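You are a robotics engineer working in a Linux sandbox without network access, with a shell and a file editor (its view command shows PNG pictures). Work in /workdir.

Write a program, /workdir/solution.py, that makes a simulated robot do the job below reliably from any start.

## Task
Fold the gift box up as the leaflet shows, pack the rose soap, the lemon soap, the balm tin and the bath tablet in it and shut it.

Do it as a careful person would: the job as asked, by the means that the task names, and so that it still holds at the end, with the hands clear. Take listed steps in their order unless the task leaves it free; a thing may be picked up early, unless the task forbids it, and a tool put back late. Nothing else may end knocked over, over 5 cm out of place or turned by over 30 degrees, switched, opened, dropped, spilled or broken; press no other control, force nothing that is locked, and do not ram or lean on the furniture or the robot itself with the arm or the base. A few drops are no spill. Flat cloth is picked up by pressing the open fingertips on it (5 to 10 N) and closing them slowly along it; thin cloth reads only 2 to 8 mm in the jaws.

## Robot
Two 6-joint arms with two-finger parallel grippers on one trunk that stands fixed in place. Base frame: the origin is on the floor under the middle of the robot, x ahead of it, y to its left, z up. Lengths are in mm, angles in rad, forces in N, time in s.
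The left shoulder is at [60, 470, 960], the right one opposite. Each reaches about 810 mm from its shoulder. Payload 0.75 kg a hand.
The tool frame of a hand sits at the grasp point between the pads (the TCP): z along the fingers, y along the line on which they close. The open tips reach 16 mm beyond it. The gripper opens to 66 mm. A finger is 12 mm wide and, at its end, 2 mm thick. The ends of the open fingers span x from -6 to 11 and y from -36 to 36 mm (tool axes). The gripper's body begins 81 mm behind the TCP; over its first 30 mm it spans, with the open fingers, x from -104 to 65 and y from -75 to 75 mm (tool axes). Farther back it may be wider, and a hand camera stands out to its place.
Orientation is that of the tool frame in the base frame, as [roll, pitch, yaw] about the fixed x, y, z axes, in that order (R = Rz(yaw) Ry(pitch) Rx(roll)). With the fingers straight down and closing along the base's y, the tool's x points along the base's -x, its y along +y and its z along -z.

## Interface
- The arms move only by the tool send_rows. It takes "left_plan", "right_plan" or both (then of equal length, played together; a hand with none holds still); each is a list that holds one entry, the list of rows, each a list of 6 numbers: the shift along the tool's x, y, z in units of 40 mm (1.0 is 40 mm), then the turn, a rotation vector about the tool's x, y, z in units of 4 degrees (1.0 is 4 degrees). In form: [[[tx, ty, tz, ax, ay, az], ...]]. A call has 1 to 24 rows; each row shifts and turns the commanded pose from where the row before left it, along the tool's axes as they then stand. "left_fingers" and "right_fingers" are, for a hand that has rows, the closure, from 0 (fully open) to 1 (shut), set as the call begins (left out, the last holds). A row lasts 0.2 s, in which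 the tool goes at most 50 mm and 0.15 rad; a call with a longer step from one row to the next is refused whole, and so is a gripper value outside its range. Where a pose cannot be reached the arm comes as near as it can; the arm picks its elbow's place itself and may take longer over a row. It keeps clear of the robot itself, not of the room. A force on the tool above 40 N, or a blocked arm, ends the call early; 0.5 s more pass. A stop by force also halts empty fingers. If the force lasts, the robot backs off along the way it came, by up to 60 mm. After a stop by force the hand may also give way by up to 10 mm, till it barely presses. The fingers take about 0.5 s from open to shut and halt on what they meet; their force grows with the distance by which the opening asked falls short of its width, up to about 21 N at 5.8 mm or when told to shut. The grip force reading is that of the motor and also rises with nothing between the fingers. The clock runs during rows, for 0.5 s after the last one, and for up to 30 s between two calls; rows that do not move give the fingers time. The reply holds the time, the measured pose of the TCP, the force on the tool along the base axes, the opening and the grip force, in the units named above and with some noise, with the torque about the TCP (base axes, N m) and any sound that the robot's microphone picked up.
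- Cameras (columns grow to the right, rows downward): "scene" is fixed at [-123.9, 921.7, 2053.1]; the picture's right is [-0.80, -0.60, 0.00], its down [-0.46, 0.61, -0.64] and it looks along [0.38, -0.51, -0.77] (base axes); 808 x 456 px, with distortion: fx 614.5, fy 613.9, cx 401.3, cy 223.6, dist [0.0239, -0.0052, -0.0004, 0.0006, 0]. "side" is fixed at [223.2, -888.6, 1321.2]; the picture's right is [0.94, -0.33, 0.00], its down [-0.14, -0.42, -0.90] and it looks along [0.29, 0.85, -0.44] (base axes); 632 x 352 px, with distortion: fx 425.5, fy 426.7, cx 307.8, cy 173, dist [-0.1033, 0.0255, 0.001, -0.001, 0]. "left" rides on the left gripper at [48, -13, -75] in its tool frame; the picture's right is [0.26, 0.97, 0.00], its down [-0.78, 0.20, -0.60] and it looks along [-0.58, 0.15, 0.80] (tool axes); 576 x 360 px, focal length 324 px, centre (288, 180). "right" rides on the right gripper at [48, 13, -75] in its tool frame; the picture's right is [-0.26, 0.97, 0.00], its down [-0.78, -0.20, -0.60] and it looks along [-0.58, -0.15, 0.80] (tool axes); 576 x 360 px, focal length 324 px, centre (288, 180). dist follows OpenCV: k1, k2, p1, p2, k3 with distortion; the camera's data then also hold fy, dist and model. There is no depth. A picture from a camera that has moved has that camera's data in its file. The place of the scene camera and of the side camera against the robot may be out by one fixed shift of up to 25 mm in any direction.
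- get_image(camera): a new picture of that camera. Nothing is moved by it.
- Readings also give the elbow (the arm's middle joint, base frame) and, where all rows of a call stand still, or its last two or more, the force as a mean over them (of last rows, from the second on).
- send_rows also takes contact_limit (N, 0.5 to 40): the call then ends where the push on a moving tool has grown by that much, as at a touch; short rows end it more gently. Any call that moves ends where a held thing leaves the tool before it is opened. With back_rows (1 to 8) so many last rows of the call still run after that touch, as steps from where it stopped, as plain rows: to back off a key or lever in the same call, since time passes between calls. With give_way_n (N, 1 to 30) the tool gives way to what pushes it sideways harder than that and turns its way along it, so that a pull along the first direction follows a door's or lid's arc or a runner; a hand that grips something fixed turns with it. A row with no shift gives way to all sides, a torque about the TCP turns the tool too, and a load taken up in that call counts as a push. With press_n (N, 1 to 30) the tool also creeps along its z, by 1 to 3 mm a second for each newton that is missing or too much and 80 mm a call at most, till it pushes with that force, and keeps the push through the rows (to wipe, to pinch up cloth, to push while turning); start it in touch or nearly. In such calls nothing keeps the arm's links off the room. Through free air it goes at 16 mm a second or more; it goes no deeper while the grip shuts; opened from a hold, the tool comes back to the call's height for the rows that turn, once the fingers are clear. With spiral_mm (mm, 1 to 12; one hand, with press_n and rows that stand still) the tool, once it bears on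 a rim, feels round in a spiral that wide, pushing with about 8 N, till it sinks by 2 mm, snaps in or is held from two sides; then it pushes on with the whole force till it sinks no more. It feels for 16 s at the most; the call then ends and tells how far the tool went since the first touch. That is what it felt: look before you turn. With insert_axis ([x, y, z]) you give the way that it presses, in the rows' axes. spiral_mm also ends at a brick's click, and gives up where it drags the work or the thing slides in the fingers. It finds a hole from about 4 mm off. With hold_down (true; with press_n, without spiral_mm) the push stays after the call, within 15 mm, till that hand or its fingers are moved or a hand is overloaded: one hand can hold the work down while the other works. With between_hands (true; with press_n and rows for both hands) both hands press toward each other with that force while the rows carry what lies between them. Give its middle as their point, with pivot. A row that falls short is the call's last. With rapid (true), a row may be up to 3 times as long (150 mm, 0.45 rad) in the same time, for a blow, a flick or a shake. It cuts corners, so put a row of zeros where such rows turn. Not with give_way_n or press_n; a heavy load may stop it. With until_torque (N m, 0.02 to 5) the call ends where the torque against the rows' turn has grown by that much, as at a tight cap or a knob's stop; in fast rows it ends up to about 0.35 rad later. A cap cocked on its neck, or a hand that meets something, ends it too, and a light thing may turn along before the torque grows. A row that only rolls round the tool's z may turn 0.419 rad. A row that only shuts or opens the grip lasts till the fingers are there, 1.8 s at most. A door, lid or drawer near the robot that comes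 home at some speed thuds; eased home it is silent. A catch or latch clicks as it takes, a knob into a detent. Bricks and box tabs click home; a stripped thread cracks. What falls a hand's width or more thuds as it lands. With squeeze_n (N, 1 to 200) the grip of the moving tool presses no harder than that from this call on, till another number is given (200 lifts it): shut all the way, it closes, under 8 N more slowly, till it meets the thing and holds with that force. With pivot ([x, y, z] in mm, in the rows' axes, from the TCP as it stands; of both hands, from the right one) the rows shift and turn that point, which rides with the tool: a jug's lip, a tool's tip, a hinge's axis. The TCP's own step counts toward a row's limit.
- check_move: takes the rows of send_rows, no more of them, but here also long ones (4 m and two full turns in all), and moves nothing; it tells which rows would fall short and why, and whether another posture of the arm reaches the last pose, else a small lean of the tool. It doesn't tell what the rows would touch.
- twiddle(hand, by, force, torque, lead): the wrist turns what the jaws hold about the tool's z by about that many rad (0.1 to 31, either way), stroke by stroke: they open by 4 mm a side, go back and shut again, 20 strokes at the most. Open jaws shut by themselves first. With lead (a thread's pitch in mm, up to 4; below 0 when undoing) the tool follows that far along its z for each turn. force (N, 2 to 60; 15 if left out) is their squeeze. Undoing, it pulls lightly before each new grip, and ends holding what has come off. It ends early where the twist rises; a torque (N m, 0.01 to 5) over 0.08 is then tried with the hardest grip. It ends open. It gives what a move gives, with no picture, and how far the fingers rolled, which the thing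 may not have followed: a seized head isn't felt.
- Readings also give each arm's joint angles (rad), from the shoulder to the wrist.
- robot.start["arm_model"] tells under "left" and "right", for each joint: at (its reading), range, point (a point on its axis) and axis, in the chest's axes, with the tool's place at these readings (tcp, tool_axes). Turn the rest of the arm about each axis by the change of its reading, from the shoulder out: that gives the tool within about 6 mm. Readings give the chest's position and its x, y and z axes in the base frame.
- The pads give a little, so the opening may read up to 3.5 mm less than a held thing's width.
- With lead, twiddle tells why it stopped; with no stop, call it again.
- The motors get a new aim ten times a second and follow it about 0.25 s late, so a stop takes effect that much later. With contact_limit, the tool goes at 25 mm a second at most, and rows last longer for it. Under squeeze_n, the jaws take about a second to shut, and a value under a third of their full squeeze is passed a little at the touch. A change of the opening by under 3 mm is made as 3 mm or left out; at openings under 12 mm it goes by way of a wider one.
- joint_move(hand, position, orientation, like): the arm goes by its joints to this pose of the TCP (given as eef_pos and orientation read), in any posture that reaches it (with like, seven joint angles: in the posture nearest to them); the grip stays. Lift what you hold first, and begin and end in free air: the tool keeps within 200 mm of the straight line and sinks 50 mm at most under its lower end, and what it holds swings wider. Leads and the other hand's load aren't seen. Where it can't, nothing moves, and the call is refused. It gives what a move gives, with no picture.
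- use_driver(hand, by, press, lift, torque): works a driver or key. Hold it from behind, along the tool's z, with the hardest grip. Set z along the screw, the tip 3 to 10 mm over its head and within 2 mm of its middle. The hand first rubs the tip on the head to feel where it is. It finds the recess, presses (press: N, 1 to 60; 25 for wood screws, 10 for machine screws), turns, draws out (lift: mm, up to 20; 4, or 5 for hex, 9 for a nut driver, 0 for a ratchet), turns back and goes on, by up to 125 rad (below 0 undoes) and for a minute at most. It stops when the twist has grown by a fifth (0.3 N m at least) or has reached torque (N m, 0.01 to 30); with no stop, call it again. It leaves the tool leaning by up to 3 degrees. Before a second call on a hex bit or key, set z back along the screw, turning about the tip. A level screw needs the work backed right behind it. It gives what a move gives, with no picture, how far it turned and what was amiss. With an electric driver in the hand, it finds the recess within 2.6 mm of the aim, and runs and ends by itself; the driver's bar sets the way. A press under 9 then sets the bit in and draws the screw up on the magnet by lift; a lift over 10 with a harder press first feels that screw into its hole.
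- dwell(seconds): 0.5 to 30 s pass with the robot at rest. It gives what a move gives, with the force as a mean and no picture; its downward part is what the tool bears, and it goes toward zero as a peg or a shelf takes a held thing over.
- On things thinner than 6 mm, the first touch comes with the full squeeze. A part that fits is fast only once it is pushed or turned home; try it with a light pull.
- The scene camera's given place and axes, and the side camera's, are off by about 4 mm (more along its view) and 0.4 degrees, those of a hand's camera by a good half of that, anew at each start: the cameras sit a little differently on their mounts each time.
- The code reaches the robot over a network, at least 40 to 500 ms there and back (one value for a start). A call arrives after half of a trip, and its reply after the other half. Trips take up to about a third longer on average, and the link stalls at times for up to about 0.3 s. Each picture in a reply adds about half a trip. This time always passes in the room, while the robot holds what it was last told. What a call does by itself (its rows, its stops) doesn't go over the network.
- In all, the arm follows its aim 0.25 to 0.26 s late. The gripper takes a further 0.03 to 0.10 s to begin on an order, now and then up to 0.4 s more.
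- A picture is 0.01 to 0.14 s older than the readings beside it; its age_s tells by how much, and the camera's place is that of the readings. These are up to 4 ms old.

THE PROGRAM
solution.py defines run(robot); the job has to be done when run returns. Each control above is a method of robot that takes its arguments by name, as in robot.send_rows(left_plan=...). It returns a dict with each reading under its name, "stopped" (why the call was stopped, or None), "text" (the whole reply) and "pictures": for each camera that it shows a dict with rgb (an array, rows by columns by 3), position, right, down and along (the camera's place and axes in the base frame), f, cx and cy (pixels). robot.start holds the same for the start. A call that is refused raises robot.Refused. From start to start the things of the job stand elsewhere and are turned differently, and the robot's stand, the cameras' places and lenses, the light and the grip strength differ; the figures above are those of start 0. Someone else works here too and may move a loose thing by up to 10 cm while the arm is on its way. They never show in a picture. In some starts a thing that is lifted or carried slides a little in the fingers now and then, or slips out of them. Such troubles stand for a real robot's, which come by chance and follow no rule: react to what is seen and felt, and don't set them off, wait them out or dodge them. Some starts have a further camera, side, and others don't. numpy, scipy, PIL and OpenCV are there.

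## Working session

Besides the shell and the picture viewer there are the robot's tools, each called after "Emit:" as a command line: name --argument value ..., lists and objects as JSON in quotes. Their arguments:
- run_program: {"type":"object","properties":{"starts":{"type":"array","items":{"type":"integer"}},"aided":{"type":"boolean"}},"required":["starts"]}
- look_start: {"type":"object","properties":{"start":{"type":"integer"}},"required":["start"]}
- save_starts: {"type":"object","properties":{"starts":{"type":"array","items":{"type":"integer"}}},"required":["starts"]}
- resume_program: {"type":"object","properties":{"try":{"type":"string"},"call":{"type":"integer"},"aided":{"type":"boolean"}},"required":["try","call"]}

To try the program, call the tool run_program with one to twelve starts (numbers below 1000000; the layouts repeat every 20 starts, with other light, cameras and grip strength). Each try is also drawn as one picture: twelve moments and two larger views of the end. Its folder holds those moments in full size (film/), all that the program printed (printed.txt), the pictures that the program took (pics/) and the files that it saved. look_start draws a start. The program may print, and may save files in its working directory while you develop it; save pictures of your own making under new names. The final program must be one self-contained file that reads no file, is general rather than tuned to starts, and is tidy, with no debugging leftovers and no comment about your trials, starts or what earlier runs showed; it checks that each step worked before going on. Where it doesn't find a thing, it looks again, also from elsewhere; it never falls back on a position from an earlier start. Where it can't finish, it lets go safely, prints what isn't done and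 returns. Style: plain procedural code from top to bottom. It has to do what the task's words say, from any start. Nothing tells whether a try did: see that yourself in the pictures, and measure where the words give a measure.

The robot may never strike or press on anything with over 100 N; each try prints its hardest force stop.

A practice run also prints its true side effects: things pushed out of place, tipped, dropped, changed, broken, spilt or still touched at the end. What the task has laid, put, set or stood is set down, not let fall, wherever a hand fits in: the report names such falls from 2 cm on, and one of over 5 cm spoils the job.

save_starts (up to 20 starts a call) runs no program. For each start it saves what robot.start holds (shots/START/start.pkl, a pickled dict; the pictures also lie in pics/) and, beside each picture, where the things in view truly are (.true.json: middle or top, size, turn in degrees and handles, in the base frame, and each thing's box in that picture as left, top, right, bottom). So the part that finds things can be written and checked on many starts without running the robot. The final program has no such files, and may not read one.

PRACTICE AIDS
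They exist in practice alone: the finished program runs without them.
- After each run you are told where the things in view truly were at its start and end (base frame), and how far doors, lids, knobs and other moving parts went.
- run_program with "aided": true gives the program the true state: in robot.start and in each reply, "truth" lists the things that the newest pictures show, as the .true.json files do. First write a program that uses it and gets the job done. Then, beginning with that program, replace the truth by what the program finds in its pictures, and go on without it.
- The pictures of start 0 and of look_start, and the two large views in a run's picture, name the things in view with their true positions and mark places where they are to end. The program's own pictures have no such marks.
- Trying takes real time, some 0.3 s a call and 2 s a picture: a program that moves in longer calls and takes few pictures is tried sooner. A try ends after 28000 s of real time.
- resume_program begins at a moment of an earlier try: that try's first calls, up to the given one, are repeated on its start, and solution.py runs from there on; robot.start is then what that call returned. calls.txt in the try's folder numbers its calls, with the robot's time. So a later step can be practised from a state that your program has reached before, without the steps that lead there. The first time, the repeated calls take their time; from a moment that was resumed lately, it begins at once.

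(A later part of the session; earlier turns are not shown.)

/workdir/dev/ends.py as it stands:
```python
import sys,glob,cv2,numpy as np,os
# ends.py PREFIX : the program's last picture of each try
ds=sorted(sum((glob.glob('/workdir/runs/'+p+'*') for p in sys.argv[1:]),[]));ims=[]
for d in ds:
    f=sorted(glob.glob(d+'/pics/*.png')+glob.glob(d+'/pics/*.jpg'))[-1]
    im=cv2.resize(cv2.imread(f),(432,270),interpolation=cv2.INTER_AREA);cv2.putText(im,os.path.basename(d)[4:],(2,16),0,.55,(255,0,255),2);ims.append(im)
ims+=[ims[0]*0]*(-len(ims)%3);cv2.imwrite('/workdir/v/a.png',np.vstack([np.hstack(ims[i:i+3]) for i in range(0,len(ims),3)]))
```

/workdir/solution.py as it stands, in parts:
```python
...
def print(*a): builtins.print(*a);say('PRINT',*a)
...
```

```bash
cd /workdir && cat src/*.py > solution.py && python3 -m py_compile solution.py && cp solution.py dev/clean_v9.py && rm -rf dev/src_v9 && cp -r src dev/src_v9 && python3 - <<'E'
import ast,re,builtins
s=open('solution.py').read();t=ast.parse(s)
defs=[n.name for n in t.body if isinstance(n,(ast.FunctionDef,ast.ClassDef))]+[x.id for n in t.body if isinstance(n,ast.Assign) for tg in n.targets for x in ast.walk(tg) if isinstance(x,ast.Name)]
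print('unused',[d for d in defs if len(re.findall(r'\b'+d+r'\b',s))<2],'dups',{d for d in defs if defs.count(d)>1})
stored={n.id for n in ast.walk(t) if isinstance(n,ast.Name) and isinstance(n.ctx,ast.Store)}|{a.arg for n in ast.walk(t) if isinstance(n,ast.arguments) for a in n.args+n.kwonlyargs+[x for x in(n.vararg,n.kwarg) if x]}|{n.name for n in ast.walk(t) if isinstance(n,(ast.FunctionDef,ast.ClassDef,ast.ExceptHandler))}|{'np','cv2','Rotation','SimpleNamespace'}|set(dir(builtins))
print('undefined',{n.id for n in ast.walk(t) if isinstance(n,ast.Name)}-stored, 'lines',s.count('\n'),'longest',max(map(len,s.split('\n'))))
E
grep -nE "#" solution.py | grep -v -- "-----" | cut -c1-170; diff dev/clean_v8.py solution.py
```

```text
unused ['run'] dups set()
undefined set() lines 1809 longest 139
53:STIFFNESS = np.array([56, 245, 160, 48, 80, 32])              # N m per rad
54:SAG = np.array([0, 2.8, 2.8, 9, 5, 0]) / 1000                 # rad per N m of weight
55:FRICTION = np.array([5.1, 2.5, 3.3, 2, 3, 5.5]) / 1000        # rad by which a moving joint trails
56:LOAD_FRICTION = np.array([0, 1.4, 1.7, 4, 0, 0]) / 1000       # and more per N m of weight
373:# An arm's part: six joint offsets, the shoulder's shift, the camera's shift and turn on its mount.
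374:# 'sway' is what the joints are off by in one picture only.
379:# Fingertip outlines in the left hand's pictures (px from the front corner), and that corner in the tool's frame.
753:# Hue and its tolerance, least saturation, and the length and width of the coloured part without its rounded edges.
792:    if upturned and (name != 'balm tin' or shot.name not in HANDS):  # only the tin looks different from below
796:    for margin in (0, 0.06, 0.12):  # the stricter ones leave out the tint that a thing casts on the counter
799:        if name != 'balm tin':  # the others are coloured down to the counter
828:    def outline(eye, points):  # as the camera sees them against the counter
966:    way = back if name == 'balm tin' else max((back, -back), key=room)  # the tin is to lie with its label up
998:        ahead += height * max(lean[0] - 12, 0) / 45  # so that the thing stays in the picture
1339:    def lever(degrees):  # long while the push is level, since the ears bear little
1391:    upright = np.interp(front, (37, 45), (90, 85))  # a wall that springs back little would overshoot and push the ears in
1431:    if felt_tip('left', -1)[2] > on_inner(90, 92)[1] + 4:  # the finger has slipped over the edge
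1676:    for lid, push in ((67, 1.5), (70, 1.5), (76, 2), (81, 2.5), (85, 2.5)):  # the flap is kept some 6 mm inside the wall
1765:# What is to be done; the y to which the box is shifted for it and by how much it may be off; and how it is done.
698a699,704
> def stretched_tool(hand, place, least):
>     """The orientation, leaning toward the shoulder no more than it must, in which a hand reaches a point of the box's frame."""
>     tools = [aim(heading_to(hand, place), tilt) for tilt in range(least, 46, 5)]
>     return next((R for R in tools if reachable(hand, at(place, R), 0.15)), tools[-1])
> 
> 
970a977,991
> def draw_nearer(name):
>     """Slides a thing under the pressed fingertips away from what stands at the back, to make room for the open fingers."""
>     place, heading = world.things[name]
>     goal = on_counter(world.edge + 190, place[1])
>     R = stretched_tool('left', in_box(place) + 45 * Z, 25)
> 
>     def stop(point, height, force=NONE):
>         return at(in_box(point) + height * Z - low_corner(R), R, force)
> 
>     travel('left', stop(place, 45), 100, width=14)
>     move('left', [stop(place, THING_HEIGHT + 3), stop(place, THING_HEIGHT, -9 * Z)], step=6, rest=1)
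>     move('left', [stop(goal, THING_HEIGHT, -9 * Z - 4 * X), stop(goal, THING_HEIGHT), stop(goal, 50)], step=8)
>     world.things[name] = goal, heading
> 
> 
973a995,996
>         if world.things[name][0][0] > world.edge + 222:
>             draw_nearer(name)
1108,1109c1131
<             tools = [aim(heading_to(hand, place), tilt) for tilt in range(15, 46, 5)]
<             hold_down(hand, place, next((R for R in tools if reachable(hand, at(place, R), 0.15)), tools[-1]), 9)
---
>             hold_down(hand, place, stretched_tool(hand, place, 15), 9)
1648c1670,1671
<     move('right', [push_stop(90, 57, 0, 60, 15), at((0, -105, 70), aim(90, 60, 0)), at((0, -100, 34), aim(90, 60, 0))] + backstop(0), step=10)
---
>     move('right', [push_stop(90, 57, 0, 60, 15), at((0, -105, 70), aim(90, 60, 0)), at((0, -100, 34), aim(90, 60, 0))] + backstop(0),
>          step=10)
```

Emit:
run_program --starts '[150,151,152,153,154,155,156,157,158,159]'

```text
start 150: the program ran to its end; ended at 979 s after 419 calls; force stops 0; side effects: none; picture: runs/152_start150/film.png
truly, at the start (base frame, mm): gift box middle [436.0, -235.0, 839.0], turned 176.0 degrees; rose soap middle [444.0, 124.0, 847.0], turned -75.0 degrees; gift box inside top [436.0, -237.0, 841.0], turned 176.0 degrees; lemon soap middle [344.0, 48.0, 847.0], turned -95.0 degrees; balm tin middle [426.0, 37.0, 847.0], turned -12.0 degrees; bath tablet middle [369.0, 122.0, 847.0], turned -17.0 degrees; gift box right front ear middle [346.0, -123.0, 839.0], turned to -0.0 degrees (shut 90.0, open 0.0); gift box right side middle [338.0, -228.0, 839.0], turned to 0.0 degrees (shut 90.0, open 0.0); gift box front wall middle [444.0, -132.0, 839.0], turned to -0.0 degrees (shut 90.0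, open 0.0); gift box wall top middle [445.0, -107.0, 839.0], turned to -0.0 degrees (shut 90.0, open 0.0); gift box inner wall middle [447.0, -83.0, 839.0], turned to 0.0 degrees (shut 90.0, open 0.0); gift box right back ear middle [331.0, -331.0, 839.0], turned to 0.0 degrees (shut 90.0, open 0.0); gift box back wall middle [429.0, -338.0, 839.0], turned to -0.0 degrees (shut 90.0, open 0.0); gift box left front ear middle [542.0, -137.0, 839.0], turned to -0.0 degrees (shut 90.0, open 0.0); gift box left side middle [534.0, -242.0, 839.0], turned to 0.0 degrees (shut 90.0, open 0.0); gift box leaflet middle [636.0, -116.0, 977.0], turned -90.0 degrees
truly, at the end (base frame, mm): gift box middle [395.0, 58.0, 839.0], turned -180.0 degrees; rose soap middle [425.0, 26.0, 850.0], turned -89.0 degrees; gift box inside top [395.0, 56.0, 841.0], turned -180.0 degrees; lemon soap middle [366.0, 33.0, 850.0], turned -90.0 degrees; balm tin middle [365.0, 83.0, 850.0], turned -10.0 degrees; bath tablet middle [425.0, 85.0, 850.0], turned -15.0 degrees; wax pot's bail middle [575.0, -530.0, 899.0], turned to -0.0 degrees (shut 0.0, open 180.0); gift box wall top middle [395.0, 136.0, 883.0], turned to 88.6 degrees (shut 90.0, open 0.0); gift box right front ear middle [345.0, 136.0, 861.0], turned to 89.5 degrees (shut 90.0, open 0.0); gift box front wall middle [395.0, 140.0, 861.0], turned to 89.4 degrees (shut 90.0, open 0.0); gift box inner wall middle [395.0, 133.0, 861.0], turned to 92.0 degrees (shut 90.0, open 0.0); gift box lid flap middle [395.0, 129.0, 865.0], turned to 86.9 degrees (shut 90.0, open 0.0); UV steriliser lid middle [599.0, 270.0, 905.0], turned to -0.0 degrees (shut 0.0, open 105.0); gift box left front ear middle [444.0, 136.0, 861.0], turned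 to 89.5 degrees (shut 90.0, open 0.0); UV steriliser start button middle [543.0, 200.0, 868.0], slid to -0.0 (shut 0.0, open 2.0); wax pot middle [610.0, -530.0, 871.0], turned -90.0 degrees
truly, parts that move: gift box right front ear turns from 90 (shut) to 0 (open) degrees: -0 at the start, -68.8 to 164.7 on the way, 89.5 at the end; gift box right side turns from 90 (shut) to 0 (open) degrees: 0 at the start, 0 to 157.8 on the way, 89 at the end; gift box front wall turns from 90 (shut) to 0 (open) degrees: -0 at the start, -0 to 90 on the way, 89.4 at the end; gift box wall top turns from 90 (shut) to 0 (open) degrees: -0 at the start, -0.1 to 120.1 on the way, 88.6 at the end; gift box inner wall turns from 90 (shut) to 0 (open) degrees: 0 at the start, 0 to 107 on the way, 92 at the end; gift box right back ear turns from 90 (shut) to 0 (open) degrees: 0 at the start, -64.4 to 164.8 on the way, 89.4 at the end; gift box back wall turns from 90 (shut) to 0 (open) degrees: -0 at the start, -1.3 to 90.6 on the way, 88.8 at the end; gift box left front ear turns from 90 (shut) to 0 (open) degrees: -0 at the start, -59.2 to 166.8 on the way, 89.5 at the end
The box is folded, packed and shut.

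start 151: the program ran to its end; ended at 1075 s after 403 calls; force stops 0; side effects: none; picture: runs/152_start151/film.png
truly, at the start (base frame, mm): gift box middle [379.0, -99.0, 839.0], turned 164.0 degrees; rose soap middle [429.0, 284.0, 847.0], turned -80.0 degrees; gift box inside top [378.0, -101.0, 841.0], turned 164.0 degrees; lemon soap middle [345.0, 170.0, 847.0], turned -99.0 degrees; balm tin middle [458.0, 175.0, 847.0], turned -3.0 degrees; bath tablet middle [348.0, 273.0, 847.0], turned -23.0 degrees; gift box right side middle [284.0, -72.0, 839.0], turned to -0.0 degrees (shut 90.0, open 0.0); gift box back wall middle [350.0, -198.0, 839.0], turned to -0.0 degrees (shut 90.0, open 0.0); gift box right back ear middle [256.0, -171.0, 839.0], turned to 0.0 degrees (shut 90.0, open 0.0); gift box front wall middle [407.0, 0.0, 839.0], turned to -0.0 degrees (shut 90.0, open 0.0); gift box right front ear middle [314.0, 29.0, 839.0], turned to -0.0 degrees (shut 90.0, open 0.0); gift box left side middle [473.0, -126.0, 839.0], turned to 0.0 degrees (shut 90.0, open 0.0); gift box wall top middle [414.0, 24.0, 839.0], turned to -0.0 degrees (shut 90.0, open 0.0); gift box inner wall middle [421.0, 48.0, 839.0], turned to 0.0 degrees (shut 90.0, open 0.0); gift box left back ear middle [444.0, -225.0, 839.0], turned to 0.0 degrees (shut 90.0, open 0.0); gift box left front ear middle [502.0, -25.0, 839.0], turned to -0.0 degrees (shut 90.0, open 0.0)
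truly, at the end (base frame, mm): gift box middle [388.0, 65.0, 839.0], turned -179.0 degrees; rose soap middle [419.0, 33.0, 850.0], turned -88.0 degrees; gift box inside top [388.0, 63.0, 841.0], turned -179.0 degrees; lemon soap middle [360.0, 31.0, 850.0], turned -88.0 degrees; balm tin middle [355.0, 92.0, 850.0], turned -3.0 degrees; bath tablet middle [416.0, 92.0, 850.0], turned -23.0 degrees; wax pot's bail middle [575.0, -380.0, 899.0], turned to -0.0 degrees (shut 0.0, open 180.0); gift box right front ear middle [337.0, 142.0, 861.0], turned to 89.5 degrees (shut 90.0, open 0.0); gift box wall top middle [386.0, 143.0, 883.0], turned to 88.7 degrees (shut 90.0, open 0.0); UV steriliser lid middle [599.0, 420.0, 905.0], turned to -0.0 degrees (shut 0.0, open 105.0); gift box front wall middle [386.0, 146.0, 861.0], turned to 89.4 degrees (shut 90.0, open 0.0); gift box inner wall middle [386.0, 140.0, 861.0], turned to 91.9 degrees (shut 90.0, open 0.0); gift box lid flap middle [387.0, 135.0, 865.0], turned to 84.9 degrees (shut 90.0, open 0.0); gift box left front ear middle [436.0, 144.0, 861.0], turned to 89.5 degrees (shut 90.0, open 0.0); UV steriliser middle [600.0, 420.0, 868.0], turned -90.0 degrees; wax pot middle [610.0, -380.0, 871.0], turned -90.0 degrees
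truly, parts that move: gift box right side turns from 90 (shut) to 0 (open) degrees: -0 at the start, -0 to 157.9 on the way, 89.1 at the end; gift box back wall turns from 90 (shut) to 0 (open) degrees: -0 at the start, -1.5 to 90.6 on the way, 87 at the end; gift box right back ear turns from 90 (shut) to 0 (open) degrees: 0 at the start, -62.3 to 166.7 on the way, 89.3 at the end; gift box front wall turns from 90 (shut) to 0 (open) degrees: -0 at the start, -0 to 90.4 on the way, 89.4 at the end; gift box right front ear turns from 90 (shut) to 0 (open) degrees: -0 at the start, -69.5 to 167.6 on the way, 89.5 at the end; gift box left side turns from 90 (shut) to 0 (open) degrees: 0 at the start, 0 to 159 on the way, 88.9 at the end; gift box wall top turns from 90 (shut) to 0 (open) degrees: -0 at the start, -0 to 118.4 on the way, 88.7 at the end; gift box inner wall turns from 90 (shut) to 0 (open) degrees: 0 at the start, 0 to 98.5 on the way, 91.9 at the end
The box is folded, packed and shut.

start 152: the program ran to its end; ended at 1016 s after 403 calls; force stops 0; side effects: none; picture: runs/152_start152/film.png
truly, at the start (base frame, mm): gift box middle [460.0, -101.0, 839.0], turned 180.0 degrees; rose soap middle [478.0, 231.0, 847.0], turned -72.0 degrees; gift box inside top [460.0, -103.0, 841.0], turned 180.0 degrees; lemon soap middle [403.0, 150.0, 847.0], turned -72.0 degrees; balm tin middle [473.0, 131.0, 847.0], turned -2.0 degrees; bath tablet middle [391.0, 241.0, 847.0], turned -1.0 degrees; gift box right side middle [362.0, -100.0, 839.0], turned to 0.0 degrees (shut 90.0, open 0.0); gift box right front ear middle [363.0, 5.0, 839.0], turned to -0.0 degrees (shut 90.0, open 0.0); gift box right back ear middle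 [361.0, -203.0, 839.0], turned to 0.0 degrees (shut 90.0, open 0.0); gift box front wall middle [461.0, 2.0, 839.0], turned to -0.0 degrees (shut 90.0, open 0.0); gift box wall top middle [461.0, 27.0, 839.0], turned to 0.0 degrees (shut 90.0, open 0.0); gift box inner wall middle [461.0, 52.0, 839.0], turned to 0.0 degrees (shut 90.0, open 0.0); gift box back wall middle [459.0, -204.0, 839.0], turned to -0.0 degrees (shut 90.0, open 0.0); gift box right lid wing middle [370.0, -304.0, 839.0], turned to 0.0 degrees (shut 90.0, open 0.0); UV steriliser start button middle [593.0, 300.0, 868.0], slid to -0.0 (shut 0.0, open 2.0); gift box left side middle [558.0, -102.0, 839.0], turned to 0.0 degrees (shut 90.0, open 0.0)
truly, at the end (base frame, mm): gift box middle [392.0, 62.0, 839.0], turned -180.0 degrees; rose soap middle [423.0, 29.0, 850.0], turned -90.0 degrees; gift box inside top [392.0, 60.0, 841.0], turned -180.0 degrees; lemon soap middle [362.0, 29.0, 850.0], turned -90.0 degrees; balm tin middle [362.0, 87.0, 850.0], turned -1.0 degrees; bath tablet middle [420.0, 90.0, 850.0], turned 1.0 degrees; gift box right front ear middle [342.0, 140.0, 861.0], turned to 89.5 degrees (shut 90.0, open 0.0); gift box wall top middle [391.0, 140.0, 883.0], turned to 88.3 degrees (shut 90.0, open 0.0); gift box front wall middle [391.0, 144.0, 861.0], turned to 89.4 degrees (shut 90.0, open 0.0); gift box inner wall middle [391.0, 137.0, 861.0], turned to 92.3 degrees (shut 90.0, open 0.0); gift box lid flap middle [391.0, 133.0, 865.0], turned to 85.2 degrees (shut 90.0, open 0.0); wax pot's bail middle [625.0, -430.0, 899.0], turned to -0.0 degrees (shut 0.0, open 180.0); gift box left front ear middle [441.0, 140.0, 861.0], turned to 89.5 degrees (shut 90.0, open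 0.0); UV steriliser start button middle [593.0, 300.0, 868.0], slid to -0.0 (shut 0.0, open 2.0); UV steriliser lid middle [649.0, 370.0, 905.0], turned to -0.0 degrees (shut 0.0, open 105.0); gift box right side middle [315.0, 61.0, 861.0], turned to 89.1 degrees (shut 90.0, open 0.0)
truly, parts that move: gift box right side turns from 90 (shut) to 0 (open) degrees: 0 at the start, 0 to 158.5 on the way, 89.1 at the end; gift box right front ear turns from 90 (shut) to 0 (open) degrees: -0 at the start, -71.1 to 164.5 on the way, 89.5 at the end; gift box right back ear turns from 90 (shut) to 0 (open) degrees: 0 at the start, -65.9 to 167.2 on the way, 89.3 at the end; gift box front wall turns from 90 (shut) to 0 (open) degrees: -0 at the start, -0 to 90 on the way, 89.4 at the end; gift box wall top turns from 90 (shut) to 0 (open) degrees: 0 at the start, 0 to 117.1 on the way, 88.3 at the end; gift box inner wall turns from 90 (shut) to 0 (open) degrees: 0 at the start, 0 to 107.7 on the way, 92.3 at the end; gift box back wall turns from 90 (shut) to 0 (open) degrees: -0 at the start, -1.5 to 90.6 on the way, 86.8 at the end; gift box right lid wing turns from 90 (shut) to 0 (open) degrees: 0 at the start, 0 to 172 on the way, 91.3 at the end
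The box is folded, packed and shut.

start 153: the program ran to its end; ended at 988 s after 423 calls; force stops 0; side effects: none; picture: runs/152_start153/film.png
truly, at the start (base frame, mm): gift box middle [388.0, -149.0, 839.0], turned 175.0 degrees; rose soap middle [442.0, 181.0, 847.0], turned -84.0 degrees; gift box inside top [388.0, -151.0, 841.0], turned 175.0 degrees; lemon soap middle [366.0, 86.0, 847.0], turned -99.0 degrees; balm tin middle [450.0, 91.0, 847.0], turned -2.0 degrees; bath tablet middle [340.0, 174.0, 847.0], turned 6.0 degrees; gift box right side middle [290.0, -141.0, 839.0], turned to 0.0 degrees (shut 90.0, open 0.0); gift box right front ear middle [299.0, -36.0, 839.0], turned to -0.0 degrees (shut 90.0, open 0.0); gift box front wall middle [396.0, -46.0, 839.0], turned to -0.0 degrees (shut 90.0, open 0.0); gift box wall top middle [399.0, -21.0, 839.0], turned to 0.0 degrees (shut 90.0, open 0.0); gift box inner wall middle [400.0, 3.0, 839.0], turned to 0.0 degrees (shut 90.0, open 0.0); gift box right back ear middle [282.0, -243.0, 839.0], turned to 0.0 degrees (shut 90.0, open 0.0); gift box left side middle [486.0, -157.0, 839.0], turned to 0.0 degrees (shut 90.0, open 0.0); gift box left front ear middle [494.0, -52.0, 839.0], turned to -0.0 degrees (shut 90.0, open 0.0); gift box back wall middle [380.0, -252.0, 839.0], turned to -0.0 degrees (shut 90.0, open 0.0); gift box left back ear middle [477.0, -259.0, 839.0], turned to 0.0 degrees (shut 90.0, open 0.0)
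truly, at the end (base frame, mm): gift box middle [387.0, 56.0, 839.0], turned -179.0 degrees; rose soap middle [416.0, 24.0, 850.0], turned -89.0 degrees; gift box inside top [387.0, 54.0, 841.0], turned -179.0 degrees; lemon soap middle [358.0, 22.0, 850.0], turned -89.0 degrees; balm tin middle [357.0, 80.0, 850.0], turned -1.0 degrees; bath tablet middle [416.0, 81.0, 850.0], turned 9.0 degrees; wax pot's bail middle [575.0, -480.0, 899.0], turned to -0.0 degrees (shut 0.0, open 180.0); gift box wall top middle [386.0, 135.0, 883.0], turned to 87.5 degrees (shut 90.0, open 0.0); gift box right front ear middle [336.0, 134.0, 861.0], turned to 89.5 degrees (shut 90.0, open 0.0); gift box front wall middle [386.0, 138.0, 861.0], turned to 89.4 degrees (shut 90.0, open 0.0); gift box inner wall middle [386.0, 131.0, 862.0], turned to 93.1 degrees (shut 90.0, open 0.0); gift box lid flap middle [386.0, 127.0, 865.0], turned to 85.0 degrees (shut 90.0, open 0.0); UV steriliser lid middle [599.0, 320.0, 905.0], turned to -0.0 degrees (shut 0.0, open 105.0); UV steriliser start button middle [543.0, 250.0, 868.0], slid to -0.0 (shut 0.0, open 2.0); gift box left front ear middle [436.0, 135.0, 861.0], turned to 89.5 degrees (shut 90.0, open 0.0); UV steriliser middle [600.0, 320.0, 868.0], turned -90.0 degrees
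truly, parts that move: gift box right side turns from 90 (shut) to 0 (open) degrees: 0 at the start, 0 to 157 on the way, 89.1 at the end; gift box right front ear turns from 90 (shut) to 0 (open) degrees: -0 at the start, -66.1 to 162.8 on the way, 89.5 at the end; gift box front wall turns from 90 (shut) to 0 (open) degrees: -0 at the start, -0 to 91.4 on the way, 89.4 at the end; gift box wall top turns from 90 (shut) to 0 (open) degrees: 0 at the start, -0.1 to 118.2 on the way, 87.5 at the end; gift box inner wall turns from 90 (shut) to 0 (open) degrees: 0 at the start, 0 to 107.5 on the way, 93.1 at the end; gift box right back ear turns from 90 (shut) to 0 (open) degrees: 0 at the start, -63 to 166.6 on the way, 89.3 at the end; gift box left side turns from 90 (shut) to 0 (open) degrees: 0 at the start, 0 to 159.1 on the way, 88.9 at the end; gift box left front ear turns from 90 (shut) to 0 (open) degrees: -0 at the start, -71.9 to 164.1 on the way, 89.5 at the end
The box is folded, packed and shut.

start 154: the program ran to its end; ended at 1307 s after 723 calls; force stops 1, the hardest at 40 N; side effects: none; picture: runs/152_start154/film.png
truly, at the start (base frame, mm): gift box middle [510.0, -100.0, 839.0], turned 180.0 degrees; rose soap middle [527.0, 222.0, 847.0], turned -68.0 degrees; gift box inside top [510.0, -102.0, 841.0], turned 180.0 degrees; lemon soap middle [448.0, 119.0, 847.0], turned -87.0 degrees; balm tin middle [534.0, 134.0, 847.0], turned 6.0 degrees; bath tablet middle [451.0, 233.0, 847.0], turned -2.0 degrees; gift box right side middle [412.0, -100.0, 839.0], turned to 0.0 degrees (shut 90.0, open 0.0); gift box right front ear middle [412.0, 5.0, 839.0], turned to -0.0 degrees (shut 90.0, open 0.0); gift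 box right back ear middle [412.0, -203.0, 839.0], turned to 0.0 degrees (shut 90.0, open 0.0); gift box front wall middle [510.0, 3.0, 839.0], turned to -0.0 degrees (shut 90.0, open 0.0); gift box back wall middle [510.0, -204.0, 839.0], turned to -0.0 degrees (shut 90.0, open 0.0); gift box wall top middle [510.0, 28.0, 839.0], turned to 0.0 degrees (shut 90.0, open 0.0); gift box inner wall middle [510.0, 52.0, 839.0], turned to 0.0 degrees (shut 90.0, open 0.0); gift box right lid wing middle [422.0, -304.0, 839.0], turned to 0.0 degrees (shut 90.0, open 0.0); UV steriliser start button middle [643.0, 300.0, 868.0], slid to -0.0 (shut 0.0, open 2.0); gift box left side middle [608.0, -100.0, 839.0], turned to 0.0 degrees (shut 90.0, open 0.0)
truly, at the end (base frame, mm): gift box middle [414.0, -49.0, 840.0], turned 172.0 degrees; rose soap middle [514.0, 351.0, 847.0], turned -89.0 degrees; gift box inside top [414.0, -51.0, 841.0], turned 172.0 degrees; lemon soap middle [400.0, 294.0, 847.0], turned -89.0 degrees; balm tin middle [475.0, 296.0, 847.0], turned -14.0 degrees; bath tablet middle [556.0, 299.0, 847.0], turned -3.0 degrees; gift box wall top middle [425.0, 28.0, 882.0], turned to 93.9 degrees (shut 90.0, open 0.0); gift box front wall middle [425.0, 32.0, 861.0], turned to 89.3 degrees (shut 90.0, open 0.0); gift box inner wall middle [424.0, 25.0, 861.0], turned to 85.1 degrees (shut 90.0, open 0.0); gift box left front ear middle [474.0, 21.0, 861.0], turned to 89.5 degrees (shut 90.0, open 0.0); gift box right front ear middle [376.0, 35.0, 861.0], turned to 89.5 degrees (shut 90.0, open 0.0); gift box left side middle [490.0, -60.0, 861.0], turned to 89.8 degrees (shut 90.0, open 0.0); gift box right side middle [338.0, -39.0, 861.0], turned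 to 89.8 degrees (shut 90.0, open 0.0); gift box left back ear middle [454.0, -137.0, 861.0], turned to 83.1 degrees (shut 90.0, open 0.0); gift box right back ear middle [351.0, -122.0, 861.0], turned to 84.7 degrees (shut 90.0, open 0.0); gift box back wall middle [400.0, -152.0, 839.0], turned to -0.0 degrees (shut 90.0, open 0.0)
truly, parts that move: gift box right side turns from 90 (shut) to 0 (open) degrees: 0 at the start, 0 to 157.7 on the way, 89.8 at the end; gift box right front ear turns from 90 (shut) to 0 (open) degrees: -0 at the start, -67.3 to 170.3 on the way, 89.5 at the end; gift box right back ear turns from 90 (shut) to 0 (open) degrees: 0 at the start, -64.8 to 166.1 on the way, 84.7 at the end; gift box front wall turns from 90 (shut) to 0 (open) degrees: -0 at the start, -0 to 91.2 on the way, 89.3 at the end; gift box back wall turns from 90 (shut) to 0 (open) degrees: -0 at the start, -1.3 to 4.1 on the way, -0 at the end; gift box wall top turns from 90 (shut) to 0 (open) degrees: 0 at the start, -0.1 to 109.5 on the way, 93.9 at the end; gift box inner wall turns from 90 (shut) to 0 (open) degrees: 0 at the start, 0 to 98.9 on the way, 85.1 at the end; gift box right lid wing turns from 90 (shut) to 0 (open) degrees: 0 at the start, 0 to 0.1 on the way, 0.1 at the end
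Stopped, since the front wall would not lock. Not done: the front wall, the back wall, the near wing, the far wing, the flap, packing, shutting

start 155: the program ran to its end; ended at 1051 s after 462 calls; force stops 1, the hardest at 40 N; side effects: none; picture: runs/152_start155/film.png
truly, at the start (base frame, mm): gift box middle [483.0, -256.0, 839.0], turned 173.0 degrees; rose soap middle [501.0, 59.0, 847.0], turned -84.0 degrees; gift box inside top [483.0, -258.0, 841.0], turned 173.0 degrees; lemon soap middle [409.0, -14.0, 847.0], turned -92.0 degrees; balm tin middle [491.0, -19.0, 847.0], turned -10.0 degrees; bath tablet middle [410.0, 87.0, 847.0], turned -19.0 degrees; gift box right front ear middle [398.0, -140.0, 839.0], turned to -0.0 degrees (shut 90.0, open 0.0); gift box right side middle [386.0, -245.0, 839.0], turned to 0.0 degrees (shut 90.0, open 0.0); gift box front wall middle [495.0, -154.0, 839.0], turned to -0.0 degrees (shut 90.0, open 0.0); gift box wall top middle [498.0, -129.0, 839.0], turned to 0.0 degrees (shut 90.0, open 0.0); gift box right back ear middle [374.0, -347.0, 839.0], turned to 0.0 degrees (shut 90.0, open 0.0); gift box inner wall middle [501.0, -105.0, 839.0], turned to 0.0 degrees (shut 90.0, open 0.0); UV steriliser start button middle [593.0, 150.0, 868.0], slid to -0.0 (shut 0.0, open 2.0); gift box back wall middle [471.0, -359.0, 839.0], turned to -0.0 degrees (shut 90.0, open 0.0); gift box left front ear middle [593.0, -163.0, 839.0], turned to -0.0 degrees (shut 90.0, open 0.0); gift box left side middle [580.0, -268.0, 839.0], turned to 0.0 degrees (shut 90.0, open 0.0)
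truly, at the end (base frame, mm): gift box middle [397.0, 56.0, 839.0], turned 180.0 degrees; rose soap middle [426.0, 27.0, 850.0], turned -91.0 degrees; gift box inside top [397.0, 54.0, 841.0], turned 180.0 degrees; lemon soap middle [366.0, 24.0, 850.0], turned -91.0 degrees; balm tin middle [367.0, 83.0, 850.0], turned -45.0 degrees; bath tablet middle [427.0, 86.0, 850.0], turned -26.0 degrees; gift box wall top middle [398.0, 135.0, 883.0], turned to 86.7 degrees (shut 90.0, open 0.0); gift box right front ear middle [348.0, 135.0, 861.0], turned to 89.5 degrees (shut 90.0, open 0.0); gift box front wall middle [398.0, 138.0, 861.0], turned to 89.3 degrees (shut 90.0, open 0.0); gift box inner wall middle [398.0, 131.0, 862.0], turned to 92.7 degrees (shut 90.0, open 0.0); gift box lid flap middle [398.0, 126.0, 866.0], turned to 86.2 degrees (shut 90.0, open 0.0); gift box left front ear middle [448.0, 134.0, 861.0], turned to 89.5 degrees (shut 90.0, open 0.0); wax pot's bail middle [625.0, -580.0, 899.0], turned to -0.0 degrees (shut 0.0, open 180.0); gift box right side middle [320.0, 57.0, 861.0], turned to 89.1 degrees (shut 90.0, open 0.0); gift box right lid wing middle [325.0, 52.0, 866.0], turned to 87.7 degrees (shut 90.0, open 0.0)
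truly, parts that move: gift box right front ear turns from 90 (shut) to 0 (open) degrees: -0 at the start, -53.7 to 166.8 on the way, 89.5 at the end; gift box right side turns from 90 (shut) to 0 (open) degrees: 0 at the start, 0 to 152.3 on the way, 89.1 at the end; gift box front wall turns from 90 (shut) to 0 (open) degrees: -0 at the start, -0 to 90 on the way, 89.3 at the end; gift box wall top turns from 90 (shut) to 0 (open) degrees: 0 at the start, -0.1 to 115.9 on the way, 86.7 at the end; gift box right back ear turns from 90 (shut) to 0 (open) degrees: 0 at the start, -53.7 to 165 on the way, 89.3 at the end; gift box inner wall turns from 90 (shut) to 0 (open) degrees: 0 at the start, 0 to 107.6 on the way, 92.7 at the end; UV steriliser start button slides from 0 (shut) to 2 (open) mm: -0 at the start, -0 to -0 on the way, -0 at the end; gift box back wall turns from 90 (shut) to 0 (open) degrees: -0 at the start, -1.3 to 90.6 on the way, 86.8 at the end
The box is folded, packed and shut.

start 156: the program ran to its end; ended at 1147 s after 452 calls; force stops 0; side effects: none; picture: runs/152_start156/film.png
truly, at the start (base frame, mm): gift box middle [483.0, -100.0, 839.0], turned 159.0 degrees; rose soap middle [529.0, 217.0, 847.0], turned -101.0 degrees; gift box inside top [482.0, -102.0, 841.0], turned 159.0 degrees; lemon soap middle [453.0, 136.0, 847.0], turned -89.0 degrees; balm tin middle [556.0, 129.0, 847.0], turned 4.0 degrees; bath tablet middle [440.0, 241.0, 847.0], turned 2.0 degrees; gift box right side middle [391.0, -65.0, 839.0], turned to -0.0 degrees (shut 90.0, open 0.0); gift box right back ear middle [355.0, -161.0, 839.0], turned to 0.0 degrees (shut 90.0, open 0.0); gift box right front ear middle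 [428.0, 33.0, 839.0], turned to -0.0 degrees (shut 90.0, open 0.0); gift box right lid wing middle [328.0, -260.0, 839.0], turned to 0.0 degrees (shut 90.0, open 0.0); gift box back wall middle [446.0, -197.0, 839.0], turned to -0.0 degrees (shut 90.0, open 0.0); UV steriliser start button middle [644.0, 300.0, 868.0], slid to -0.0 (shut 0.0, open 2.0); gift box front wall middle [519.0, -3.0, 839.0], turned to -0.0 degrees (shut 90.0, open 0.0); gift box lid middle [411.0, -288.0, 839.0], turned to -0.0 degrees (shut 90.0, open 0.0); gift box wall top middle [528.0, 20.0, 839.0], turned to -0.0 degrees (shut 90.0, open 0.0); UV steriliser lid middle [699.0, 370.0, 905.0], turned to -0.0 degrees (shut 0.0, open 105.0)
truly, at the end (base frame, mm): gift box middle [445.0, 60.0, 839.0], turned -180.0 degrees; rose soap middle [476.0, 25.0, 850.0], turned -92.0 degrees; gift box inside top [445.0, 58.0, 841.0], turned -180.0 degrees; lemon soap middle [414.0, 26.0, 850.0], turned -90.0 degrees; balm tin middle [415.0, 87.0, 850.0], turned -11.0 degrees; bath tablet middle [476.0, 86.0, 850.0], turned 3.0 degrees; gift box right front ear middle [395.0, 138.0, 861.0], turned to 89.5 degrees (shut 90.0, open 0.0); gift box wall top middle [444.0, 139.0, 883.0], turned to 87.0 degrees (shut 90.0, open 0.0); gift box front wall middle [444.0, 142.0, 861.0], turned to 89.4 degrees (shut 90.0, open 0.0); gift box inner wall middle [444.0, 135.0, 862.0], turned to 93.5 degrees (shut 90.0, open 0.0); gift box lid flap middle [444.0, 131.0, 865.0], turned to 84.8 degrees (shut 90.0, open 0.0); gift box left front ear middle [494.0, 139.0, 861.0], turned to 89.5 degrees (shut 90.0, open 0.0); gift box right side middle [368.0, 60.0, 861.0], turned to 89.1 degrees (shut 90.0, open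 0.0); wax pot's bail middle [675.0, -430.0, 899.0], turned to -0.0 degrees (shut 0.0, open 180.0); gift box right lid wing middle [373.0, 55.0, 866.0], turned to 90.9 degrees (shut 90.0, open 0.0); UV steriliser start button middle [644.0, 300.0, 868.0], slid to -0.0 (shut 0.0, open 2.0)
truly, parts that move: gift box right side turns from 90 (shut) to 0 (open) degrees: -0 at the start, -0 to 157.1 on the way, 89.1 at the end; gift box right back ear turns from 90 (shut) to 0 (open) degrees: 0 at the start, -60.8 to 166.2 on the way, 89.3 at the end; gift box right front ear turns from 90 (shut) to 0 (open) degrees: -0 at the start, -66.4 to 165.1 on the way, 89.5 at the end; gift box right lid wing turns from 90 (shut) to 0 (open) degrees: 0 at the start, 0 to 172 on the way, 90.9 at the end; gift box back wall turns from 90 (shut) to 0 (open) degrees: -0 at the start, -1.5 to 90.6 on the way, 86.8 at the end; UV steriliser start button slides from 0 (shut) to 2 (open) mm: -0 at the start, -0 to -0 on the way, -0 at the end; gift box front wall turns from 90 (shut) to 0 (open) degrees: -0 at the start, -0 to 90 on the way, 89.4 at the end; gift box lid turns from 90 (shut) to 0 (open) degrees: -0 at the start, -3.5 to 93.1 on the way, 93.1 at the end
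The box is folded, packed and shut.

start 157: the program ran to its end; ended at 938 s after 404 calls; force stops 0; side effects: none; picture: runs/152_start157/film.png
truly, at the start (base frame, mm): gift box middle [383.0, -158.0, 839.0], turned 163.0 degrees; rose soap middle [450.0, 166.0, 847.0], turned -96.0 degrees; gift box inside top [382.0, -160.0, 841.0], turned 163.0 degrees; lemon soap middle [354.0, 79.0, 847.0], turned -79.0 degrees; balm tin middle [437.0, 90.0, 847.0], turned -1.0 degrees; bath tablet middle [374.0, 185.0, 847.0], turned -14.0 degrees; gift box right side middle [289.0, -130.0, 839.0], turned to 0.0 degrees (shut 90.0, open 0.0); gift box right back ear middle [259.0, -228.0, 839.0], turned to 0.0 degrees (shut 90.0, open 0.0); gift box right front ear middle [320.0, -29.0, 839.0], turned to -0.0 degrees (shut 90.0, open 0.0); gift box back wall middle [352.0, -257.0, 839.0], turned to -0.0 degrees (shut 90.0, open 0.0); gift box front wall middle [413.0, -60.0, 839.0], turned to -0.0 degrees (shut 90.0, open 0.0); gift box wall top middle [420.0, -36.0, 839.0], turned to -0.0 degrees (shut 90.0, open 0.0); gift box left side middle [476.0, -187.0, 839.0], turned to 0.0 degrees (shut 90.0, open 0.0); gift box inner wall middle [427.0, -12.0, 839.0], turned to 0.0 degrees (shut 90.0, open 0.0); gift box left back ear middle [446.0, -285.0, 839.0], turned to 0.0 degrees (shut 90.0, open 0.0); gift box left front ear middle [507.0, -86.0, 839.0], turned to -0.0 degrees (shut 90.0, open 0.0)
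truly, at the end (base frame, mm): gift box middle [388.0, 58.0, 839.0], turned -179.0 degrees; rose soap middle [419.0, 26.0, 850.0], turned -90.0 degrees; gift box inside top [388.0, 57.0, 841.0], turned -179.0 degrees; lemon soap middle [357.0, 22.0, 850.0], turned -89.0 degrees; balm tin middle [357.0, 83.0, 850.0], turned 0.0 degrees; bath tablet middle [416.0, 86.0, 850.0], turned -10.0 degrees; wax pot's bail middle [575.0, -480.0, 899.0], turned to -0.0 degrees (shut 0.0, open 180.0); gift box wall top middle [387.0, 137.0, 883.0], turned to 87.8 degrees (shut 90.0, open 0.0); gift box right front ear middle [337.0, 136.0, 861.0], turned to 89.5 degrees (shut 90.0, open 0.0); gift box front wall middle [387.0, 140.0, 861.0], turned to 89.4 degrees (shut 90.0, open 0.0); UV steriliser lid middle [599.0, 320.0, 905.0], turned to -0.0 degrees (shut 0.0, open 105.0); gift box inner wall middle [387.0, 134.0, 862.0], turned to 92.4 degrees (shut 90.0, open 0.0); gift box lid flap middle [387.0, 129.0, 865.0], turned to 85.3 degrees (shut 90.0, open 0.0); gift box left front ear middle [437.0, 138.0, 861.0], turned to 89.5 degrees (shut 90.0, open 0.0); wax pot middle [610.0, -480.0, 871.0], turned -90.0 degrees; UV steriliser middle [600.0, 320.0, 868.0], turned -90.0 degrees
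truly, parts that move: gift box right side turns from 90 (shut) to 0 (open) degrees: 0 at the start, 0 to 158.3 on the way, 89.1 at the end; gift box right back ear turns from 90 (shut) to 0 (open) degrees: 0 at the start, -66.5 to 165.5 on the way, 89.3 at the end; gift box right front ear turns from 90 (shut) to 0 (open) degrees: -0 at the start, -70 to 163.4 on the way, 89.5 at the end; gift box back wall turns from 90 (shut) to 0 (open) degrees: -0 at the start, -1.4 to 90.6 on the way, 86.7 at the end; gift box front wall turns from 90 (shut) to 0 (open) degrees: -0 at the start, -0 to 91.1 on the way, 89.4 at the end; gift box wall top turns from 90 (shut) to 0 (open) degrees: -0 at the start, -0.1 to 118.4 on the way, 87.8 at the end; gift box left side turns from 90 (shut) to 0 (open) degrees: 0 at the start, 0 to 159.3 on the way, 88.9 at the end; gift box inner wall turns from 90 (shut) to 0 (open) degrees: 0 at the start, 0 to 107.4 on the way, 92.4 at the end
The box is folded, packed and shut.

start 158: the program ran to its end; ended at 1015 s after 400 calls; force stops 0; side effects: none; picture: runs/152_start158/film.png
truly, at the start (base frame, mm): gift box middle [397.0, -53.0, 839.0], turned 172.0 degrees; rose soap middle [425.0, 254.0, 847.0], turned -86.0 degrees; gift box inside top [397.0, -55.0, 841.0], turned 172.0 degrees; lemon soap middle [360.0, 174.0, 847.0], turned -72.0 degrees; balm tin middle [441.0, 183.0, 847.0], turned -8.0 degrees; bath tablet middle [340.0, 270.0, 847.0], turned -29.0 degrees; UV steriliser start button middle [543.0, 350.0, 868.0], slid to -0.0 (shut 0.0, open 2.0); gift box right side middle [300.0, -39.0, 839.0], turned to 0.0 degrees (shut 90.0, open 0.0); gift box right back ear middle [286.0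, -141.0, 839.0], turned to 0.0 degrees (shut 90.0, open 0.0); UV steriliser lid middle [599.0, 420.0, 905.0], turned to -0.0 degrees (shut 0.0, open 105.0); gift box right front ear middle [314.0, 65.0, 839.0], turned to -0.0 degrees (shut 90.0, open 0.0); gift box back wall middle [383.0, -155.0, 839.0], turned to -0.0 degrees (shut 90.0, open 0.0); UV steriliser middle [600.0, 420.0, 868.0], turned -90.0 degrees; gift box front wall middle [411.0, 49.0, 839.0], turned to -0.0 degrees (shut 90.0, open 0.0); gift box inner wall middle [418.0, 98.0, 839.0], turned to 0.0 degrees (shut 90.0, open 0.0); gift box right lid wing middle [281.0, -243.0, 839.0], turned to 0.0 degrees (shut 90.0, open 0.0)
truly, at the end (base frame, mm): gift box middle [392.0, 58.0, 839.0], turned -179.0 degrees; rose soap middle [421.0, 25.0, 850.0], turned -89.0 degrees; lemon soap middle [363.0, 26.0, 850.0], turned -89.0 degrees; balm tin middle [360.0, 83.0, 850.0], turned -8.0 degrees; bath tablet middle [423.0, 82.0, 850.0], turned -26.0 degrees; UV steriliser start button middle [543.0, 350.0, 868.0], slid to -0.0 (shut 0.0, open 2.0); wax pot's bail middle [575.0, -380.0, 899.0], turned to -0.0 degrees (shut 0.0, open 180.0); UV steriliser lid middle [599.0, 420.0, 905.0], turned to -0.0 degrees (shut 0.0, open 105.0); gift box wall top middle [391.0, 137.0, 883.0], turned to 84.6 degrees (shut 90.0, open 0.0); gift box right front ear middle [341.0, 136.0, 861.0], turned to 89.5 degrees (shut 90.0, open 0.0); gift box front wall middle [391.0, 140.0, 861.0], turned to 89.4 degrees (shut 90.0, open 0.0); gift box inner wall middle [391.0, 133.0, 862.0], turned to 95.7 degrees (shut 90.0, open 0.0); gift box lid flap middle [391.0, 129.0, 866.0], turned to 86.6 degrees (shut 90.0, open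 0.0); UV steriliser middle [600.0, 420.0, 868.0], turned -90.0 degrees; gift box left front ear middle [440.0, 137.0, 861.0], turned to 89.5 degrees (shut 90.0, open 0.0); wax pot middle [610.0, -380.0, 871.0], turned -90.0 degrees
truly, parts that move: UV steriliser start button slides from 0 (shut) to 2 (open) mm: -0 at the start, -0 to -0 on the way, -0 at the end; gift box right side turns from 90 (shut) to 0 (open) degrees: 0 at the start, 0 to 157.5 on the way, 89 at the end; gift box right back ear turns from 90 (shut) to 0 (open) degrees: 0 at the start, -62.7 to 165.9 on the way, 89.4 at the end; UV steriliser lid turns from 0 (shut) to 105 (open) degrees: -0 at the start, -0 to -0 on the way, -0 at the end; gift box right front ear turns from 90 (shut) to 0 (open) degrees: -0 at the start, -68 to 164.1 on the way, 89.5 at the end; gift box back wall turns from 90 (shut) to 0 (open) degrees: -0 at the start, -1.4 to 90.6 on the way, 88 at the end; gift box front wall turns from 90 (shut) to 0 (open) degrees: -0 at the start, -0 to 90.8 on the way, 89.4 at the end; gift box inner wall turns from 90 (shut) to 0 (open) degrees: 0 at the start, 0 to 108 on the way, 95.7 at the end
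The box is folded, packed and shut.

start 159: the program ran to its end; ended at 1128 s after 446 calls; force stops 0; side effects: none; picture: runs/152_start159/film.png
truly, at the start (base frame, mm): gift box middle [434.0, -258.0, 839.0], turned 164.0 degrees; rose soap middle [497.0, 76.0, 847.0], turned -85.0 degrees; gift box inside top [434.0, -259.0, 841.0], turned 164.0 degrees; lemon soap middle [409.0, -16.0, 847.0], turned -78.0 degrees; balm tin middle [485.0, -11.0, 847.0], turned -6.0 degrees; bath tablet middle [422.0, 79.0, 847.0], turned 20.0 degrees; gift box right front ear middle [369.0, -130.0, 839.0], turned to -0.0 degrees (shut 90.0, open 0.0); gift box right side middle [340.0, -231.0, 839.0], turned to 0.0 degrees (shut 90.0, open 0.0); gift box front wall middle [462.0, -158.0, 839.0], turned to -0.0 degrees (shut 90.0, open 0.0); gift box wall top middle [469.0, -134.0, 839.0], turned to 0.0 degrees (shut 90.0, open 0.0); gift box right back ear middle [312.0, -330.0, 839.0], turned to 0.0 degrees (shut 90.0, open 0.0); gift box inner wall middle [476.0, -111.0, 839.0], turned to 0.0 degrees (shut 90.0, open 0.0); gift box back wall middle [406.0, -357.0, 839.0], turned to -0.0 degrees (shut 90.0, open 0.0); gift box left front ear middle [557.0, -183.0, 839.0], turned to -0.0 degrees (shut 90.0, open 0.0); gift box left side middle [529.0, -284.0, 839.0], turned to 0.0 degrees (shut 90.0, open 0.0); gift box right lid wing middle [294.0, -430.0, 839.0], turned to 0.0 degrees (shut 90.0, open 0.0)
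truly, at the end (base frame, mm): gift box middle [394.0, 61.0, 839.0], turned -179.0 degrees; rose soap middle [423.0, 30.0, 850.0], turned -89.0 degrees; gift box inside top [394.0, 59.0, 841.0], turned -179.0 degrees; lemon soap middle [364.0, 28.0, 850.0], turned -89.0 degrees; balm tin middle [363.0, 87.0, 850.0], turned -44.0 degrees; bath tablet middle [423.0, 88.0, 850.0], turned 22.0 degrees; gift box right front ear middle [344.0, 139.0, 861.0], turned to 89.5 degrees (shut 90.0, open 0.0); gift box wall top middle [393.0, 140.0, 883.0], turned to 90.3 degrees (shut 90.0, open 0.0); gift box front wall middle [393.0, 143.0, 861.0], turned to 89.4 degrees (shut 90.0, open 0.0); gift box inner wall middle [393.0, 136.0, 861.0], turned to 90.0 degrees (shut 90.0, open 0.0); gift box lid flap middle [393.0, 132.0, 865.0], turned to 85.1 degrees (shut 90.0, open 0.0); gift box left front ear middle [443.0, 140.0, 861.0], turned to 89.5 degrees (shut 90.0, open 0.0); wax pot's bail middle [625.0, -580.0, 899.0], turned to -0.0 degrees (shut 0.0, open 180.0); gift box right side middle [317.0, 60.0, 861.0], turned to 89.1 degrees (shut 90.0, open 0.0); gift box right lid wing middle [323.0, 56.0, 866.0], turned to 91.5 degrees (shut 90.0, open 0.0); gift box lid middle [394.0, 54.0, 882.0], turned to 93.0 degrees (shut 90.0, open 0.0)
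truly, parts that move: gift box right front ear turns from 90 (shut) to 0 (open) degrees: -0 at the start, -68.3 to 165.6 on the way, 89.5 at the end; gift box right side turns from 90 (shut) to 0 (open) degrees: 0 at the start, 0 to 157.8 on the way, 89.1 at the end; gift box front wall turns from 90 (shut) to 0 (open) degrees: -0 at the start, -0 to 91.2 on the way, 89.4 at the end; gift box wall top turns from 90 (shut) to 0 (open) degrees: 0 at the start, -0.1 to 112.6 on the way, 90.3 at the end; gift box right back ear turns from 90 (shut) to 0 (open) degrees: 0 at the start, -65.4 to 167.4 on the way, 89.3 at the end; gift box inner wall turns from 90 (shut) to 0 (open) degrees: 0 at the start, 0 to 98.5 on the way, 90 at the end; gift box back wall turns from 90 (shut) to 0 (open) degrees: -0 at the start, -1.5 to 90.6 on the way, 87 at the end; gift box left front ear turns from 90 (shut) to 0 (open) degrees: -0 at the start, -67.5 to 168.1 on the way, 89.5 at the end
The box is folded, packed and shut.
```

```bash
cd /workdir && cmp solution.py dev/clean_v9.py && echo same && cat src/*.py | cmp - solution.py && ls runs | tail -15 && python3 dev/ends.py 152_
```

```text
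same
148_start135
148_start143
149_start143
150_start135
151_start143
152_start150
152_start151
152_start152
152_start153
152_start154
152_start155
152_start156
152_start157
152_start158
152_start159
```

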